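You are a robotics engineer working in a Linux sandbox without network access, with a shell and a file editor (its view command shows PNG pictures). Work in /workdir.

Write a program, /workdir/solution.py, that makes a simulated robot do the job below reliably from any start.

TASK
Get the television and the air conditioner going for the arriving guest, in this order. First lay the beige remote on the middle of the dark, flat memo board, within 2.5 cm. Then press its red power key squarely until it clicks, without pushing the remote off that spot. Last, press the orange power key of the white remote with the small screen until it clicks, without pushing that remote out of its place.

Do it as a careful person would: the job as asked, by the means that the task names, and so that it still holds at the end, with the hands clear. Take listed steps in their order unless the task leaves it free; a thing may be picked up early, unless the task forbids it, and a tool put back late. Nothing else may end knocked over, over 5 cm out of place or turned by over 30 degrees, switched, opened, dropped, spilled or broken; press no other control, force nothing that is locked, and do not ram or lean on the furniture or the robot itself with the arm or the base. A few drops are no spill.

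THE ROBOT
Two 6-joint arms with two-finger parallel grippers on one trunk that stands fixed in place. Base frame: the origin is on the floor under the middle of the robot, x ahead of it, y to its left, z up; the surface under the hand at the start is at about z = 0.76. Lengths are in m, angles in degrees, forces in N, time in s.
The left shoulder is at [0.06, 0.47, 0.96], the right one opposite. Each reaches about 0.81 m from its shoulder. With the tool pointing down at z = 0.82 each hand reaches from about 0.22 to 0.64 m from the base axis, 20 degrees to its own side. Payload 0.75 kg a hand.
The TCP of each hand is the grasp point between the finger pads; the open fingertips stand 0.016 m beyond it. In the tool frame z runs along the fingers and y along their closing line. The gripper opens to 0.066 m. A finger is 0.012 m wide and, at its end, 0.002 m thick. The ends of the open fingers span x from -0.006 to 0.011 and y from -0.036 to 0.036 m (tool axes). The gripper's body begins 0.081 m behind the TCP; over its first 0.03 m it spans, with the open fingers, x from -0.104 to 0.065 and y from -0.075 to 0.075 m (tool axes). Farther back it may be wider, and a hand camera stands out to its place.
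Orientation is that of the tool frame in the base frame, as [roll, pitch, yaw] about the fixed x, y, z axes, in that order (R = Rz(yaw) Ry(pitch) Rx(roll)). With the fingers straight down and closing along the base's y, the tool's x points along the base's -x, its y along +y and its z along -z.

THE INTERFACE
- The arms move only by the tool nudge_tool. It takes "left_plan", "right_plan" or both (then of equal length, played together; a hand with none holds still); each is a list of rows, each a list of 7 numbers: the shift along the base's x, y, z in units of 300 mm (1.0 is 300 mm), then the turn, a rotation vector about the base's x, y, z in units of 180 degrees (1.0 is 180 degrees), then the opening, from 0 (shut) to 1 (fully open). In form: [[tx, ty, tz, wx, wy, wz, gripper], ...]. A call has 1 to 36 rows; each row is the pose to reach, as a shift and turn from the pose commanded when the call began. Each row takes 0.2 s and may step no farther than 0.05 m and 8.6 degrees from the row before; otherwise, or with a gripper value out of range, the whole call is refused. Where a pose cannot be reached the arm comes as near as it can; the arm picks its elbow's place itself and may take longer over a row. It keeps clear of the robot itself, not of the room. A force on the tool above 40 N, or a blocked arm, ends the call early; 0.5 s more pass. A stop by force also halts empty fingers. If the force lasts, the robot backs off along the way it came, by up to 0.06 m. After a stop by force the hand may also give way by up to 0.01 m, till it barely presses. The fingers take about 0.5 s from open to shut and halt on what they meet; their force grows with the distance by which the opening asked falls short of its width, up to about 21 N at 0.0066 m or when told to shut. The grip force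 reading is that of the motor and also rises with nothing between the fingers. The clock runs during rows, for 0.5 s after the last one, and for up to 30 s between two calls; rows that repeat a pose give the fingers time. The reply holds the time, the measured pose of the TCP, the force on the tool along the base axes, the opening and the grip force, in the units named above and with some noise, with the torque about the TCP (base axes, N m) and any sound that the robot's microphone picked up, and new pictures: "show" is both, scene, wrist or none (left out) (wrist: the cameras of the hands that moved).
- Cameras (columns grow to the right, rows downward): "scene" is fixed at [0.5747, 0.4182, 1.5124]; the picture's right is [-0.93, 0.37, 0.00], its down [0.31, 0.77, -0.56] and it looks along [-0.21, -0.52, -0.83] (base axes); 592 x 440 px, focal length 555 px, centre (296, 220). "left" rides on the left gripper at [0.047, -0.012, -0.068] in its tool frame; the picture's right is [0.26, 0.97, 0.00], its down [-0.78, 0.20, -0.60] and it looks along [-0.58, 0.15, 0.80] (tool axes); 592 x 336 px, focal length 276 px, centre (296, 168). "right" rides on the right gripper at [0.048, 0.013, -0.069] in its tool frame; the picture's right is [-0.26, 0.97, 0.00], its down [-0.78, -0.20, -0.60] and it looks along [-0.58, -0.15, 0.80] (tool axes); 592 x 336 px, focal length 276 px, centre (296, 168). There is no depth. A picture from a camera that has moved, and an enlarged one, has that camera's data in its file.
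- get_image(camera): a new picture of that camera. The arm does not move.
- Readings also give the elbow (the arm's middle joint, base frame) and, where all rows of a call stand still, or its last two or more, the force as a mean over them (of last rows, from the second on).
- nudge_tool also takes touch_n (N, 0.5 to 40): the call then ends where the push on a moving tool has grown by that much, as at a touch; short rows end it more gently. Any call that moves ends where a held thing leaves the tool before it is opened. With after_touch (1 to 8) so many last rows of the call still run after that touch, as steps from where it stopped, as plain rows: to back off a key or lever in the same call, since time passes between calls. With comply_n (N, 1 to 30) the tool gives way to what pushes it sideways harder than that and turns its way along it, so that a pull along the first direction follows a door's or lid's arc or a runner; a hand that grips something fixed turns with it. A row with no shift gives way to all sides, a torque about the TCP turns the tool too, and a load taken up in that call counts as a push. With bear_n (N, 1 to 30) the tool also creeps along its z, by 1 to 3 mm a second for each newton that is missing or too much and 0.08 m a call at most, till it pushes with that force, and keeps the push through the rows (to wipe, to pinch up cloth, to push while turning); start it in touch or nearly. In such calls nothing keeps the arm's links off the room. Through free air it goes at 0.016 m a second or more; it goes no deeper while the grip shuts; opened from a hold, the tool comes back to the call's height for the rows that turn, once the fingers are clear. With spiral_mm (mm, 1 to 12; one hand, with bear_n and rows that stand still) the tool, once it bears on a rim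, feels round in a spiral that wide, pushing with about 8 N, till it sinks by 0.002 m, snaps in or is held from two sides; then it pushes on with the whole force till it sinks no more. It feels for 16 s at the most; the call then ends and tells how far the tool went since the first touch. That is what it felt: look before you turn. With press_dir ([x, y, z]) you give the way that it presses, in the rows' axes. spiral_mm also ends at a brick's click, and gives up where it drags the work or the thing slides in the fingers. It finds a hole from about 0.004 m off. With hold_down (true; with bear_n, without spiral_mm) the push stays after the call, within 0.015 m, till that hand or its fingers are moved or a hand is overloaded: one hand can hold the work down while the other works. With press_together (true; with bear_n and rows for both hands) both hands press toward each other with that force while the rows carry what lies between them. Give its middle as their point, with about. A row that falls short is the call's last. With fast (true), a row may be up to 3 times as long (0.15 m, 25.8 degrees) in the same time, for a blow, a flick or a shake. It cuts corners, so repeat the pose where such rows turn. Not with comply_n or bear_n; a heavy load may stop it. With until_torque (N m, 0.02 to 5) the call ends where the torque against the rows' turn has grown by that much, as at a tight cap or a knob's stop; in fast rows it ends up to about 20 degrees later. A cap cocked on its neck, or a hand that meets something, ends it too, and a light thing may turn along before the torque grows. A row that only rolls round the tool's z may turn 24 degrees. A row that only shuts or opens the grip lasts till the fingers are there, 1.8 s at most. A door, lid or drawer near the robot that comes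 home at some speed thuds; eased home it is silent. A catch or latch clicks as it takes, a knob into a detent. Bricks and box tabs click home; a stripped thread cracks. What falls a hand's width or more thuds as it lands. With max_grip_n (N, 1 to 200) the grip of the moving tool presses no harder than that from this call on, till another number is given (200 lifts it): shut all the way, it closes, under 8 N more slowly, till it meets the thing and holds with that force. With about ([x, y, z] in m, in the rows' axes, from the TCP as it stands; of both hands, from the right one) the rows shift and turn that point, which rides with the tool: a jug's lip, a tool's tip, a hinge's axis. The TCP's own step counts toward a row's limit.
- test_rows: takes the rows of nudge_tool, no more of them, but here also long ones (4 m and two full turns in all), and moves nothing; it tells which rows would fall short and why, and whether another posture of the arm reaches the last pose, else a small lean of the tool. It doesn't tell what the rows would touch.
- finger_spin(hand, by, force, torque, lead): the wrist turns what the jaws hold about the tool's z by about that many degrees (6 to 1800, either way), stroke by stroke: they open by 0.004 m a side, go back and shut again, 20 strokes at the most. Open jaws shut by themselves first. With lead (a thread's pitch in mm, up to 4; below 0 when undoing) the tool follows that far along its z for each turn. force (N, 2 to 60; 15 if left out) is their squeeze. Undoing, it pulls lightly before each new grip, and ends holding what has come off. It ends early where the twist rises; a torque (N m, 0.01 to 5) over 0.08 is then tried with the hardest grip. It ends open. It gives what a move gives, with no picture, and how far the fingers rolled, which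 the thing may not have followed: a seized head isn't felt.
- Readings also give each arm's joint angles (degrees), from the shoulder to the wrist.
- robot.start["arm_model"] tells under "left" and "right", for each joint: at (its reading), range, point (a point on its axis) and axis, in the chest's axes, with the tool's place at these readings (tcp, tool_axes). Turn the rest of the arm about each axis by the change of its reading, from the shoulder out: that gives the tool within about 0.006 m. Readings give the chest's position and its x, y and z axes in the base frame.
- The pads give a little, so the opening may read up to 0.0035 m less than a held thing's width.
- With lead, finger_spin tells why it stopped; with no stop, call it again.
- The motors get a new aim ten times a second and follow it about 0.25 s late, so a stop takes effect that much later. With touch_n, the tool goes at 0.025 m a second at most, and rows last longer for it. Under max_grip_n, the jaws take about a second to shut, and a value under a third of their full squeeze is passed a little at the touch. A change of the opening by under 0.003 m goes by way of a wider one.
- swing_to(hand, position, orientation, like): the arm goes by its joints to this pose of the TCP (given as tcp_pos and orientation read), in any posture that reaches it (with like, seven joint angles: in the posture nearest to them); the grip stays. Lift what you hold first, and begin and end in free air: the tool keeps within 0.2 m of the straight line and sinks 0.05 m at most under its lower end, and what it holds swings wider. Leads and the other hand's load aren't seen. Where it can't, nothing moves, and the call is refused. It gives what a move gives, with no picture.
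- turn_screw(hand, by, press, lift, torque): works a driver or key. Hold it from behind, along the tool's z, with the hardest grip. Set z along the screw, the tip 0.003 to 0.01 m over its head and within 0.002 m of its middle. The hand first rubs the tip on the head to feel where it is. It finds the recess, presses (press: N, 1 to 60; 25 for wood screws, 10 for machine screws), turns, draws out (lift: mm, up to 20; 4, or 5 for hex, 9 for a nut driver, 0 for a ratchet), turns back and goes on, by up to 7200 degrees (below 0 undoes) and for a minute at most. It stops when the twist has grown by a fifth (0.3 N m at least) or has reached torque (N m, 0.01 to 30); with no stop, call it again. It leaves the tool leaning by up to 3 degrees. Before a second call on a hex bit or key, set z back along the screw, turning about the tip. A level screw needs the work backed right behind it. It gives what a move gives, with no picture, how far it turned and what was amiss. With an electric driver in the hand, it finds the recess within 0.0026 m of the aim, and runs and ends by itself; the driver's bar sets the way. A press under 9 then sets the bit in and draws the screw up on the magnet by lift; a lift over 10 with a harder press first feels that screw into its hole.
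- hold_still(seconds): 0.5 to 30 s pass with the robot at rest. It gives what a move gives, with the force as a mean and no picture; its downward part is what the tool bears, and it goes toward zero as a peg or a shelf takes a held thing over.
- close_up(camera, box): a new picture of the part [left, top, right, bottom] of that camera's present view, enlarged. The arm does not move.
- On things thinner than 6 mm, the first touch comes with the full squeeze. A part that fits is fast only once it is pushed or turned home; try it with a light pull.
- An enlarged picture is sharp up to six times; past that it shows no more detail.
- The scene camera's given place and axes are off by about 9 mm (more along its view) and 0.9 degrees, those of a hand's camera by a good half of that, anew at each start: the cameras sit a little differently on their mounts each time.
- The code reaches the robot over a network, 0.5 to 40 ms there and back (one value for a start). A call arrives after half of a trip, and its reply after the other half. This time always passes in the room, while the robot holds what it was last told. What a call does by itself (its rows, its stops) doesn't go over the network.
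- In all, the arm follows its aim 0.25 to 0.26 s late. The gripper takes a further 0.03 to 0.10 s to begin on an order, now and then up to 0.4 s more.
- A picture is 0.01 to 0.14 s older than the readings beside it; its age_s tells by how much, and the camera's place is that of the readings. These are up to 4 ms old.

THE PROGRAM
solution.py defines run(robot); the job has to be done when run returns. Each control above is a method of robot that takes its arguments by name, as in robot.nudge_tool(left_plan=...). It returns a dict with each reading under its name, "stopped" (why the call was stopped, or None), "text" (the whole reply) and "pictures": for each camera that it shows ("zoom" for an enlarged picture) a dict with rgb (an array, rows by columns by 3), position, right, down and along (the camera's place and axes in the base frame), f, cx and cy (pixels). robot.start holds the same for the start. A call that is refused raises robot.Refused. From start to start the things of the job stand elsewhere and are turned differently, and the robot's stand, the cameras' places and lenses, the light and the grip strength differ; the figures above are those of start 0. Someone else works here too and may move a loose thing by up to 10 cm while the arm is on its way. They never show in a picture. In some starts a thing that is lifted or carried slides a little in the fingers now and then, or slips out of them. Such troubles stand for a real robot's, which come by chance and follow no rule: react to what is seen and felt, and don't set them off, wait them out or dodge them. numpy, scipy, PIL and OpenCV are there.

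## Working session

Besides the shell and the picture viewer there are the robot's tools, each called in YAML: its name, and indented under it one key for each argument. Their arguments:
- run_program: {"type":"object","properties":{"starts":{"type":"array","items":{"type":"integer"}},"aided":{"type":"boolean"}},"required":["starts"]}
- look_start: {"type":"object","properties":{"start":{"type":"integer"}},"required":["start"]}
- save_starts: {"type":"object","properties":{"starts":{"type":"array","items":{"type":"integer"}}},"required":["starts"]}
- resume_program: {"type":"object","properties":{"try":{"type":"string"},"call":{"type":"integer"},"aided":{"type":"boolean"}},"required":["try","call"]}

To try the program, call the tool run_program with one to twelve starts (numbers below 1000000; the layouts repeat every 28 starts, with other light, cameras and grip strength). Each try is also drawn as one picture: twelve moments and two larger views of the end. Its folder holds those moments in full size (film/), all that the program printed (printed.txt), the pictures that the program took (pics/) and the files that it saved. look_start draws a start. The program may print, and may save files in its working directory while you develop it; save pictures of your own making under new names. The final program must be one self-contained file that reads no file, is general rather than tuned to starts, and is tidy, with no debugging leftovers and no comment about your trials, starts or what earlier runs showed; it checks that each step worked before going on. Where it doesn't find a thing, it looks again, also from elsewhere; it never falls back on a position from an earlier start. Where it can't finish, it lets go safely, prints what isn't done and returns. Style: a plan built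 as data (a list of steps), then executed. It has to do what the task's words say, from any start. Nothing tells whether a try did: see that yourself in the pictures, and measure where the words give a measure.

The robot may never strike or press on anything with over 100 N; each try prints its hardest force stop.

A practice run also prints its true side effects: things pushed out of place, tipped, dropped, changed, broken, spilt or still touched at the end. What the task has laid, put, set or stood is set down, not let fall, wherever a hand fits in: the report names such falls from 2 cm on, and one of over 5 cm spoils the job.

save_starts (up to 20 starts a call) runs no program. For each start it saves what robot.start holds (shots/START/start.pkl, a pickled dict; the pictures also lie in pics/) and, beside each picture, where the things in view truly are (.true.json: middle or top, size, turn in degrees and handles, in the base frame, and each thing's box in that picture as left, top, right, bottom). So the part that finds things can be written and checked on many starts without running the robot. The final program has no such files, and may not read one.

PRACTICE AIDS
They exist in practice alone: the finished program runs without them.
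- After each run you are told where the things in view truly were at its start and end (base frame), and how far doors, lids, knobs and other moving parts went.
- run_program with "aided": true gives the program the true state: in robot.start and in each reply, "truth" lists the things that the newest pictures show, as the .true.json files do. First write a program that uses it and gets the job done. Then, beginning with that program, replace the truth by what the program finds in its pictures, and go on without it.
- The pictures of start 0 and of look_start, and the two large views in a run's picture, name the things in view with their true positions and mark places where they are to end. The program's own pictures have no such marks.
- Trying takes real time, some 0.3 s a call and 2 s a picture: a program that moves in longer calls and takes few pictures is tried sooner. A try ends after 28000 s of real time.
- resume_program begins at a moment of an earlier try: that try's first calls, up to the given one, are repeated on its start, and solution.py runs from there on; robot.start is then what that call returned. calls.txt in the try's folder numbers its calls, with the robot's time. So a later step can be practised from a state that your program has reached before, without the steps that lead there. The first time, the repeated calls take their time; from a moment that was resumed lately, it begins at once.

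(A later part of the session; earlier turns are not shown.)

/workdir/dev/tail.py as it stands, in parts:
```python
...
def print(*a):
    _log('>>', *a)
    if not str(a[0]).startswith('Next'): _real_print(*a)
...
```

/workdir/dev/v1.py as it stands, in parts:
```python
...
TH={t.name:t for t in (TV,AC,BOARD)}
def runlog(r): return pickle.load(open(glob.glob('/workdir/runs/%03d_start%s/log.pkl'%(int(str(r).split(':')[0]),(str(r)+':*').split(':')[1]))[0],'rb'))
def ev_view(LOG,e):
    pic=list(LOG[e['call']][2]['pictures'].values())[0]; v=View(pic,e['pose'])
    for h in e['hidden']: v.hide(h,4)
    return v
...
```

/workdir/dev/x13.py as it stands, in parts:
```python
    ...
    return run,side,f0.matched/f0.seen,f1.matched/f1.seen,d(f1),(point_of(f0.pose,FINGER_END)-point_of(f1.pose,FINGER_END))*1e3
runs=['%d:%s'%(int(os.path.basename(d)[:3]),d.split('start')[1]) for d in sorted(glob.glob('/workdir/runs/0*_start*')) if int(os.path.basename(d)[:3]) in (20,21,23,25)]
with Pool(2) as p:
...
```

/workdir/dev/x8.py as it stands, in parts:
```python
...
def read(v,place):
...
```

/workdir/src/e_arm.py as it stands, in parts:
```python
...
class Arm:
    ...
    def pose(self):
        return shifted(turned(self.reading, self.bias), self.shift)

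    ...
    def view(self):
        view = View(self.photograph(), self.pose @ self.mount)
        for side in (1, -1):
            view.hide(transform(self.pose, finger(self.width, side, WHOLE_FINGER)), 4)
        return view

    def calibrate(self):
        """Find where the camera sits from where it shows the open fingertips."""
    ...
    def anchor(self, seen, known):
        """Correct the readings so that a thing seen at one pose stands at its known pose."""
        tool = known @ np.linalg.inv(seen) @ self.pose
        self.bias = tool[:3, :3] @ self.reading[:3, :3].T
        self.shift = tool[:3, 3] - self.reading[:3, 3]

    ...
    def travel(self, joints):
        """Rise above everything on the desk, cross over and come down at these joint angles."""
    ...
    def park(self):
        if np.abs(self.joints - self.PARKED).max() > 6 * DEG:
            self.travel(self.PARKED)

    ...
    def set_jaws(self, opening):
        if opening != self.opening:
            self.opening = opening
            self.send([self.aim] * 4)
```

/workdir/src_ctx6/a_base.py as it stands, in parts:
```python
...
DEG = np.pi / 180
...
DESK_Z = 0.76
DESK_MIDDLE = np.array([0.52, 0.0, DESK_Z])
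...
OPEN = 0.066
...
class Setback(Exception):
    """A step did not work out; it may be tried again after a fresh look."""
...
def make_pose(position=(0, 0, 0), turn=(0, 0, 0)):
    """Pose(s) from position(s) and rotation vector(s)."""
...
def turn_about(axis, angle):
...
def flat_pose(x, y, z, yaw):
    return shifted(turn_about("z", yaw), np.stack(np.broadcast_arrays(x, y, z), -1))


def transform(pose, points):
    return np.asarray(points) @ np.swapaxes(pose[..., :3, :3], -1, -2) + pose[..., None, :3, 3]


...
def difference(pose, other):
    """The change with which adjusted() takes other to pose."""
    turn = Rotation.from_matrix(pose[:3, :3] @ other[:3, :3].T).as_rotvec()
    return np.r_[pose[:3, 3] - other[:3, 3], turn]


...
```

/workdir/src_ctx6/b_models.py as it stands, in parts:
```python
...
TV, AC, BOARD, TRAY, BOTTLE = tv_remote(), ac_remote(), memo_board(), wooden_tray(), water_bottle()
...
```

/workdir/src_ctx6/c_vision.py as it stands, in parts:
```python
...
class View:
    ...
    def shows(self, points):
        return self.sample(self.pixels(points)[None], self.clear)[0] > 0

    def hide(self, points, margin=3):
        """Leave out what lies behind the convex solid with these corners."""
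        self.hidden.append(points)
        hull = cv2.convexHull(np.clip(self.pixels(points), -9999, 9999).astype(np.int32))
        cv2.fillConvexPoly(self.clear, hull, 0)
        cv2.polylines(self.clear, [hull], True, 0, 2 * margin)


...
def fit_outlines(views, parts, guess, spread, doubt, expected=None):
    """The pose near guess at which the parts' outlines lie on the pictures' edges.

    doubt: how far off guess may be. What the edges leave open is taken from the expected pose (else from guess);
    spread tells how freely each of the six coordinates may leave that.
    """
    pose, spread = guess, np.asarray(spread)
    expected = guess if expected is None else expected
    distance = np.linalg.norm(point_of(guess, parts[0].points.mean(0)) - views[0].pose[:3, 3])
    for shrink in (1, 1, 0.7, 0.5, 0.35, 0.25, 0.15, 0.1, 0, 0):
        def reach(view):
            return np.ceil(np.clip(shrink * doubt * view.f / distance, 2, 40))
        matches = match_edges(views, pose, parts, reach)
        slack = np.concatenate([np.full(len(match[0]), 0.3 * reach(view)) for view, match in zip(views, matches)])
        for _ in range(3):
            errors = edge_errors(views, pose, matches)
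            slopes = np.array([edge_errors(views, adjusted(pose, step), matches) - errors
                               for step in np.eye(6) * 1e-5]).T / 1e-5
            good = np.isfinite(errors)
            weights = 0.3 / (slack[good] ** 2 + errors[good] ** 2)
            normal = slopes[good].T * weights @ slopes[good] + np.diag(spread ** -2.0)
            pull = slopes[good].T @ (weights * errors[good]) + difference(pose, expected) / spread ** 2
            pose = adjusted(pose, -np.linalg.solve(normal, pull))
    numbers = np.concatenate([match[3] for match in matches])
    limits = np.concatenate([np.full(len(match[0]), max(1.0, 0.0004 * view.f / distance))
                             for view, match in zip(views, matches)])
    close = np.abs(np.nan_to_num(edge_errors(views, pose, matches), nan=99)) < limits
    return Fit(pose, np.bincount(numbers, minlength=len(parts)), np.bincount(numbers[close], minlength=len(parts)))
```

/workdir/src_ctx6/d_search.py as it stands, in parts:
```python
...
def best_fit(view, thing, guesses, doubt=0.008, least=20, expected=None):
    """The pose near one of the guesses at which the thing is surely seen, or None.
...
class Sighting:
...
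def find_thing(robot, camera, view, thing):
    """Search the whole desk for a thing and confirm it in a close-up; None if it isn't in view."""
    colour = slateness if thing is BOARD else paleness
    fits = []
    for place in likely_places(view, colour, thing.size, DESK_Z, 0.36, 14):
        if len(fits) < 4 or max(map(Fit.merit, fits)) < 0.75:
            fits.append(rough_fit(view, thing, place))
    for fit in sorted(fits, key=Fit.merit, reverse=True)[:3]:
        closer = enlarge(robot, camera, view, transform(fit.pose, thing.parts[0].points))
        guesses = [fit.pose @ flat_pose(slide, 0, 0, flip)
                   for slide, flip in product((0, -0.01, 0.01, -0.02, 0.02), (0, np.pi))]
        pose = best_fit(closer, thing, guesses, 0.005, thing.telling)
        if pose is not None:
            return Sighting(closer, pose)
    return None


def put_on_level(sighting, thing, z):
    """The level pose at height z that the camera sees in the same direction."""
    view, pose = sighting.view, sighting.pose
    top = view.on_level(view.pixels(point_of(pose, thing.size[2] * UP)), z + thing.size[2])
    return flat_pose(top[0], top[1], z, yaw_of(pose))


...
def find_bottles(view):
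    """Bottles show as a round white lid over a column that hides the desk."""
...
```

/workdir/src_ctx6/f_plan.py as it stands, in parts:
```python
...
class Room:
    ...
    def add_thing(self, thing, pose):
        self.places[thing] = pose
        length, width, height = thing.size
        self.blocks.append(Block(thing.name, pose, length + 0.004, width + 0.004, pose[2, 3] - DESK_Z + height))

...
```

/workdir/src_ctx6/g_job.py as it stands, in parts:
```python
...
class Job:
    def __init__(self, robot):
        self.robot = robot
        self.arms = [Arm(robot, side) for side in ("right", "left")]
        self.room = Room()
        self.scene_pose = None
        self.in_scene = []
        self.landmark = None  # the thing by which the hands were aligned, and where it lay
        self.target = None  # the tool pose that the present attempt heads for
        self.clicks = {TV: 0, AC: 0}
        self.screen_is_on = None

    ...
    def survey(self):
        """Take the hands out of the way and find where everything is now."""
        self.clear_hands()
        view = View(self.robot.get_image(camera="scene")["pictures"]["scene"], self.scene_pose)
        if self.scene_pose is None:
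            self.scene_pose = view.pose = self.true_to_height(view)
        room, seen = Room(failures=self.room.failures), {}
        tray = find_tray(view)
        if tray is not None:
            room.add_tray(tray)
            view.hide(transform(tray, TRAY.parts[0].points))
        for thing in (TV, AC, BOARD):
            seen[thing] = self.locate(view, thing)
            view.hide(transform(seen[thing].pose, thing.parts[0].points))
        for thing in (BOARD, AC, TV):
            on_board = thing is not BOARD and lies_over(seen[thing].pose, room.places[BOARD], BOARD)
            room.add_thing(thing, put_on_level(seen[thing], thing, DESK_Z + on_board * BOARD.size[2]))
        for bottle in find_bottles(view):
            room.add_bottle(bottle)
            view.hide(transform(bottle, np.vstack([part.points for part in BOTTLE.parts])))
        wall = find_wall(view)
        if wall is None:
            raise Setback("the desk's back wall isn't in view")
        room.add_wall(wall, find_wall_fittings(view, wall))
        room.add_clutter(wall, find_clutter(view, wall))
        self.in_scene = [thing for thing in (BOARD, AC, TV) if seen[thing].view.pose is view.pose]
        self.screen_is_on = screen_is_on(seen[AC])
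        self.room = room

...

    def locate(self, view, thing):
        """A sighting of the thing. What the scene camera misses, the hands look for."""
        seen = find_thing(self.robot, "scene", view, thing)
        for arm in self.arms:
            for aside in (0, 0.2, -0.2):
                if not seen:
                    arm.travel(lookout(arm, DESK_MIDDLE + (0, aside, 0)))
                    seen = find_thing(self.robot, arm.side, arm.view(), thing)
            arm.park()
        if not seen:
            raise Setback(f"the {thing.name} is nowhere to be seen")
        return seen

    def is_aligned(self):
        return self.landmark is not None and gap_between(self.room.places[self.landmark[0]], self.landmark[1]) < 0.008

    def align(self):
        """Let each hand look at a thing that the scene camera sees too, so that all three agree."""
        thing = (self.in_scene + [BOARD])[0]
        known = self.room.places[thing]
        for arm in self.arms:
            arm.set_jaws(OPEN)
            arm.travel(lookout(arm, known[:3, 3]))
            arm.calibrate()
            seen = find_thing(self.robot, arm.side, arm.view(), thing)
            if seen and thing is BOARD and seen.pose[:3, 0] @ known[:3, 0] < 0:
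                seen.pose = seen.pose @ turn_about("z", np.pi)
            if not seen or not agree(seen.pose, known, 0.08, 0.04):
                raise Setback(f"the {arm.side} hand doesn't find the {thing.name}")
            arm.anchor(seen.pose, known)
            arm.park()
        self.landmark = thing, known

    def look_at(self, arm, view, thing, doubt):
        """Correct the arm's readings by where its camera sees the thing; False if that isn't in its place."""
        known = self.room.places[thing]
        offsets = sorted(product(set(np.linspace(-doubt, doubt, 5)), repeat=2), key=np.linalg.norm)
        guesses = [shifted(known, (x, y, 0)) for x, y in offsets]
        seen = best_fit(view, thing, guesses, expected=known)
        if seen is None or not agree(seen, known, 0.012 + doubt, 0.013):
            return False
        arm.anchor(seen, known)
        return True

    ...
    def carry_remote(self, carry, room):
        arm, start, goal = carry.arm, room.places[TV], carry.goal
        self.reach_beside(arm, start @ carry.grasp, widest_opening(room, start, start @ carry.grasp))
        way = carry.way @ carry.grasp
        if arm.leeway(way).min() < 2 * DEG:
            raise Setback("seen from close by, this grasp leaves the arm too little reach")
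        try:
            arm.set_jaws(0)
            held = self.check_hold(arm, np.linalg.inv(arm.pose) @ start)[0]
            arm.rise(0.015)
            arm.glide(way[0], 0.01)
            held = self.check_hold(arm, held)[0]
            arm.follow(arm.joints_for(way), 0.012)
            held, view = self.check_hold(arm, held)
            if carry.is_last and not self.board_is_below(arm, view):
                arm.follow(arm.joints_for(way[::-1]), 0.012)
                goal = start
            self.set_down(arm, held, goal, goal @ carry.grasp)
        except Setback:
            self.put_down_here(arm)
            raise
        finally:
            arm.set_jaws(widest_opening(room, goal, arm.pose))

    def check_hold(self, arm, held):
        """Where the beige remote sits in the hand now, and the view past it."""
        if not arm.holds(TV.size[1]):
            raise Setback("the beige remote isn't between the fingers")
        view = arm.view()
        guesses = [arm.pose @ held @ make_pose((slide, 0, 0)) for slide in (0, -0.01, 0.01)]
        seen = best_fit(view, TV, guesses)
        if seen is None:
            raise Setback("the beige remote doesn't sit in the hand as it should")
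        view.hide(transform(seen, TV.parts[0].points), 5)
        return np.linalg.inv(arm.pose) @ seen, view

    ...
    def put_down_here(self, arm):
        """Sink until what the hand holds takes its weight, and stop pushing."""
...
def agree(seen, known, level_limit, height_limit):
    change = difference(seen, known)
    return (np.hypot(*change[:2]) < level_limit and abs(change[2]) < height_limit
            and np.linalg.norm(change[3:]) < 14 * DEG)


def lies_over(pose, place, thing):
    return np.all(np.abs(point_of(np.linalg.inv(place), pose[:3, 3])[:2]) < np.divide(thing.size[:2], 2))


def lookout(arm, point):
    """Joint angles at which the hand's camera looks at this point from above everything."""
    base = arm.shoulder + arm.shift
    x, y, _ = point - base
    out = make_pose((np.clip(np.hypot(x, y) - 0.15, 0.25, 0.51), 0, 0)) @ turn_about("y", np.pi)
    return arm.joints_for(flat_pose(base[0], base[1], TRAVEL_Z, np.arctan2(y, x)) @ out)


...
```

```bash
cd /workdir; python3 - <<'E'
p='src/d_search.py'; s=open(p).read()
s=s.replace('''        guesses = [fit.pose @ flat_pose(slide, 0, 0, flip)
                   for slide, flip in product((0, -0.01, 0.01, -0.02, 0.02), (0, np.pi))]
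''','''        places = fit.pose, put_on_level(Sighting(view, fit.pose), thing, DESK_Z + BOARD.size[2] / 2)
        guesses = [place @ flat_pose(slide, 0, 0, flip)
                   for place, slide, flip in product(places, (0, -0.01, 0.01, -0.02, 0.02), (0, np.pi))]
''')
open(p,'w').write(s)

p='src/g_job.py'; s=open(p).read()
old=s[s.index("        for thing in (TV, AC, BOARD):\n            seen[thing] = self.locate"):s.index("        for bottle in find_bottles(view):")]
new='''        for thing in (TV, AC, BOARD):
            seen[thing] = find_thing(self.robot, "scene", view, thing)
            if seen[thing]:
                view.hide(transform(seen[thing].pose, thing.parts[0].points))
        self.in_scene = {thing: put_on_level(seen[thing], thing, DESK_Z) for thing in (BOARD, AC, TV) if seen[thing]}
        for thing in (BOARD, AC, TV):
            seen[thing] = seen[thing] or self.search_by_hand(thing)
            on_board = thing is not BOARD and lies_over(seen[thing].pose, room.places[BOARD], BOARD)
            room.add_thing(thing, put_on_level(seen[thing], thing, DESK_Z + on_board * BOARD.size[2]))
            if thing not in self.in_scene:
                view.hide(transform(room.places[thing], thing.parts[0].points))
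'''
s=s.replace(old,new)
s=s.replace('''        self.in_scene = [thing for thing in (BOARD, AC, TV) if seen[thing].view.pose is view.pose]
''','')
s=s.replace("        self.in_scene = []\n","        self.in_scene = {}  # the things that the scene camera shows, and their poses\n")
old=s[s.index("    def locate(self, view, thing):"):s.index("    def is_aligned(self):")]
new='''    def search_by_hand(self, thing):
        """A sighting of a thing that the scene camera misses, in line with the things that it shows."""
        for arm in self.arms:
            arm.set_jaws(OPEN)
            for aside in (0, 0.2, -0.2):
                arm.travel(lookout(arm, DESK_MIDDLE + (0, aside, 0)))
                any(self.look_from_afar(arm, *landmark) for landmark in self.in_scene.items())
                seen = find_thing(self.robot, arm.side, arm.view(), thing)
                if seen:
                    arm.park()
                    return seen
            arm.park()
        raise Setback(f"the {thing.name} is nowhere to be seen")

'''
s=s.replace(old,new)
old=s[s.index("        thing = (self.in_scene + [BOARD])[0]"):s.index("    def look_at(self")]
new='''        thing = next(iter(self.in_scene), BOARD)
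        known = self.room.places[thing]
        for arm in self.arms:
            arm.set_jaws(OPEN)
            arm.travel(lookout(arm, known[:3, 3]))
            arm.calibrate()
            if not self.look_from_afar(arm, thing, known):
                raise Setback(f"the {arm.side} hand doesn't find the {thing.name}")
            arm.park()
        self.landmark = thing, known

    def look_from_afar(self, arm, thing, known):
        """Search the hand's whole view for a thing of known pose, and correct the arm's readings by it."""
        seen = find_thing(self.robot, arm.side, arm.view(), thing)
        if seen and thing is BOARD and seen.pose[:3, 0] @ known[:3, 0] < 0:
            seen.pose = seen.pose @ turn_about("z", np.pi)
        if not seen or not agree(seen.pose, known, 0.08, 0.04):
            return False
        arm.anchor(seen.pose, known)
        return True

'''
s=s.replace(old,new)
s=s.replace('''        guesses = [arm.pose @ held @ make_pose((slide, 0, 0)) for slide in (0, -0.01, 0.01)]
''','''        guesses = [arm.pose @ held @ make_pose((slide, 0, -sink), (0, tip * DEG, 0))
                   for slide, sink, tip in product((0, -0.005, 0.005, -0.01, 0.01), (0, 0.005), (0, -6, 6))]
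''')
open(p,'w').write(s)
E
cat > dev/x15.py <<'E'
# replay of close-up fits and hold fits with the wider guesses
from v1 import *
import os
from multiprocessing import Pool
MM=np.array([1e3]*3+[57.3]*3)
np.set_printoptions(precision=1)
def job(run):
    LOG,EV=runlog(run); out=[]; n=0
    for e in EV:
        if 'thing' not in e: continue
        th=TH[e['thing']]; g=e['guesses']
        if len(g)==10 and e['doubt']==0.005:
            v=ev_view(LOG,e); lv=put_on_level(Sighting(v,g[0]),th,DESK_Z+.004)
            gs=list(g)+[lv@np.linalg.inv(g[0])@x for x in g]
            p=best_fit(v,th,gs,.005,th.telling); kind='zoom'
        elif len(g)==3 and th is TV:
            v=ev_view(LOG,e); gs=[g[0]@make_pose((slide, 0, -sink), (0, tip * DEG, 0)) for slide, sink, tip in product((0, -0.005, 0.005, -0.01, 0.01), (0, 0.005), (0, -6, 6))]
            p=best_fit(v,th,gs); kind='hold'
        else: continue
        n+=1
        if (p is not None)!=e['ok']: out.append((run,e['call'],kind,th.name,'was',e['ok'],'now',p is not None, None if p is None else difference(p,g[0])*MM))
        elif p is not None:
            d=difference(p,e['fit'])*MM
            if th is BOARD: d[3:]=0
            if np.abs(d).max()>3: out.append((run,e['call'],kind,th.name,'differs',d,'from guess',difference(p,g[0])*MM))
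    return n,out
runs=['%d:%s'%(int(os.path.basename(d)[:3]),d.split('start')[1]) for d in sorted(glob.glob('/workdir/runs/0*_start*')) if os.path.basename(d)[1:3] in sys.argv[1:]]
with Pool(2) as p:
    t=0
    for n,out in p.imap(job,runs):
        t+=n
        for o in out: print(*o)
print(t)
E
cd dev; time python3 x15.py 23 25
```

```text
23:54 5 zoom beige remote differs [ 10.2 -11.   27.4 -10.4  -5.9  -0.5] from guess [ 6.5 -6.9 18.  -3.5 -3.2  0.1]
23:54 19 zoom beige remote differs [ 10.2 -11.   27.4 -10.4  -5.8  -0.5] from guess [ 6.5 -6.9 17.9 -3.5 -3.2  0.1]
25:57 93 hold beige remote was False now True [ 0.1  0.  -7.3  0.4 -0.6 -0.8]
25:57 107 zoom beige remote was False now True [15.  24.9 33.9  1.6  0.6  0.8]
25:57 134 zoom beige remote was False now True [15.1 25.1 34.1  1.5  0.6  0.8]
25:57 187 zoom beige remote was False now True [14.6 25.7 35.4  1.8 -0.   1.1]
25:57 219 zoom beige remote was False now True [14.6 25.6 35.3  1.9  0.   1.1]
25:58 191 zoom white remote differs [-0.9  3.4 -1.2 11.3  2.6 -0.7] from guess [-0.2  3.9  8.1  5.5  1.5  0.1]
564
real	3m37.590s
user	7m3.066s
sys	0m0.583s
```

```bash
cd /workdir; cat dev/mk.sh; python3 - <<'E'
p='src/g_job.py'; s=open(p).read()
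s=s.replace('''        except Setback:
            self.put_down_here(arm)''','''        except (Setback, self.robot.Refused):
            self.put_down_here(arm)''')
open(p,'w').write(s)
E
dev/mk.sh final; wc -l solution.py; awk 'length>120{print FILENAME": "FNR": "length}' src/*.py; python3 -m pyflakes solution.py 2>&1 | head; python3 -m pycodestyle --max-line-length=120 solution.py 2>&1 | head -20; python3 - <<'E'
import ast,re
s=open('/workdir/solution.py').read(); t=ast.parse(s)
names=set()
for n in ast.walk(t):
    if isinstance(n,(ast.FunctionDef,ast.ClassDef)): names.add(n.name)
    if isinstance(n,ast.Name) and isinstance(n.ctx,ast.Store): names.add(n.id)
    if isinstance(n,ast.Attribute) and isinstance(n.ctx,ast.Store): names.add(n.attr)
    if isinstance(n,ast.arg): names.add(n.arg)
    if isinstance(n,ast.alias): names.add(n.asname or n.name)
print([n for n in names if len(re.findall(r'\b'+n+r'\b',s))<2])
L=s.split('\n')
for i,l in enumerate(L):
    if l.startswith('# ----'): print(i,[x=='' for x in L[i-3:i]],l[60:])
for f in ast.walk(t):
    if isinstance(f,ast.FunctionDef):
        st={n.id for n in ast.walk(f) if isinstance(n,ast.Name) and isinstance(n.ctx,ast.Store)}|{a.arg for a in f.args.args}
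        ld={n.id for n in ast.walk(f) if isinstance(n,ast.Name) and isinstance(n.ctx,ast.Load)}
        u=st-ld-{'_','self'}
        if u: print(f.name,u)
E
```

```text
#!/bin/sh
cd /workdir
if [ "$1" = final ]; then cat src/*.py > solution.py; else cat src/*.py dev/tail.py > solution.py; fi
python3 -c "import solution" && wc -l solution.py; rm -rf __pycache__
1511 solution.py
1511 solution.py
python3.13: No module named pyflakes
python3.13: No module named pycodestyle
['run']
42 [False, True, True] ------ poses (4 x 4 matrices)
129 [False, True, True] ------ what the things look like
241 [False, True, True] ------ pictures and outline fitting
393 [False, True, True] ------ searching a picture for things
623 [False, True, True] ------ the arms
861 [False, True, True] ------ the room and the hand's bulk
973 [False, True, True] ------ choosing grasps, places and ways
1179 [False, True, True] ------ the job
```

```bash
cd /workdir; dev/mk.sh
```

```text
1588 solution.py
```

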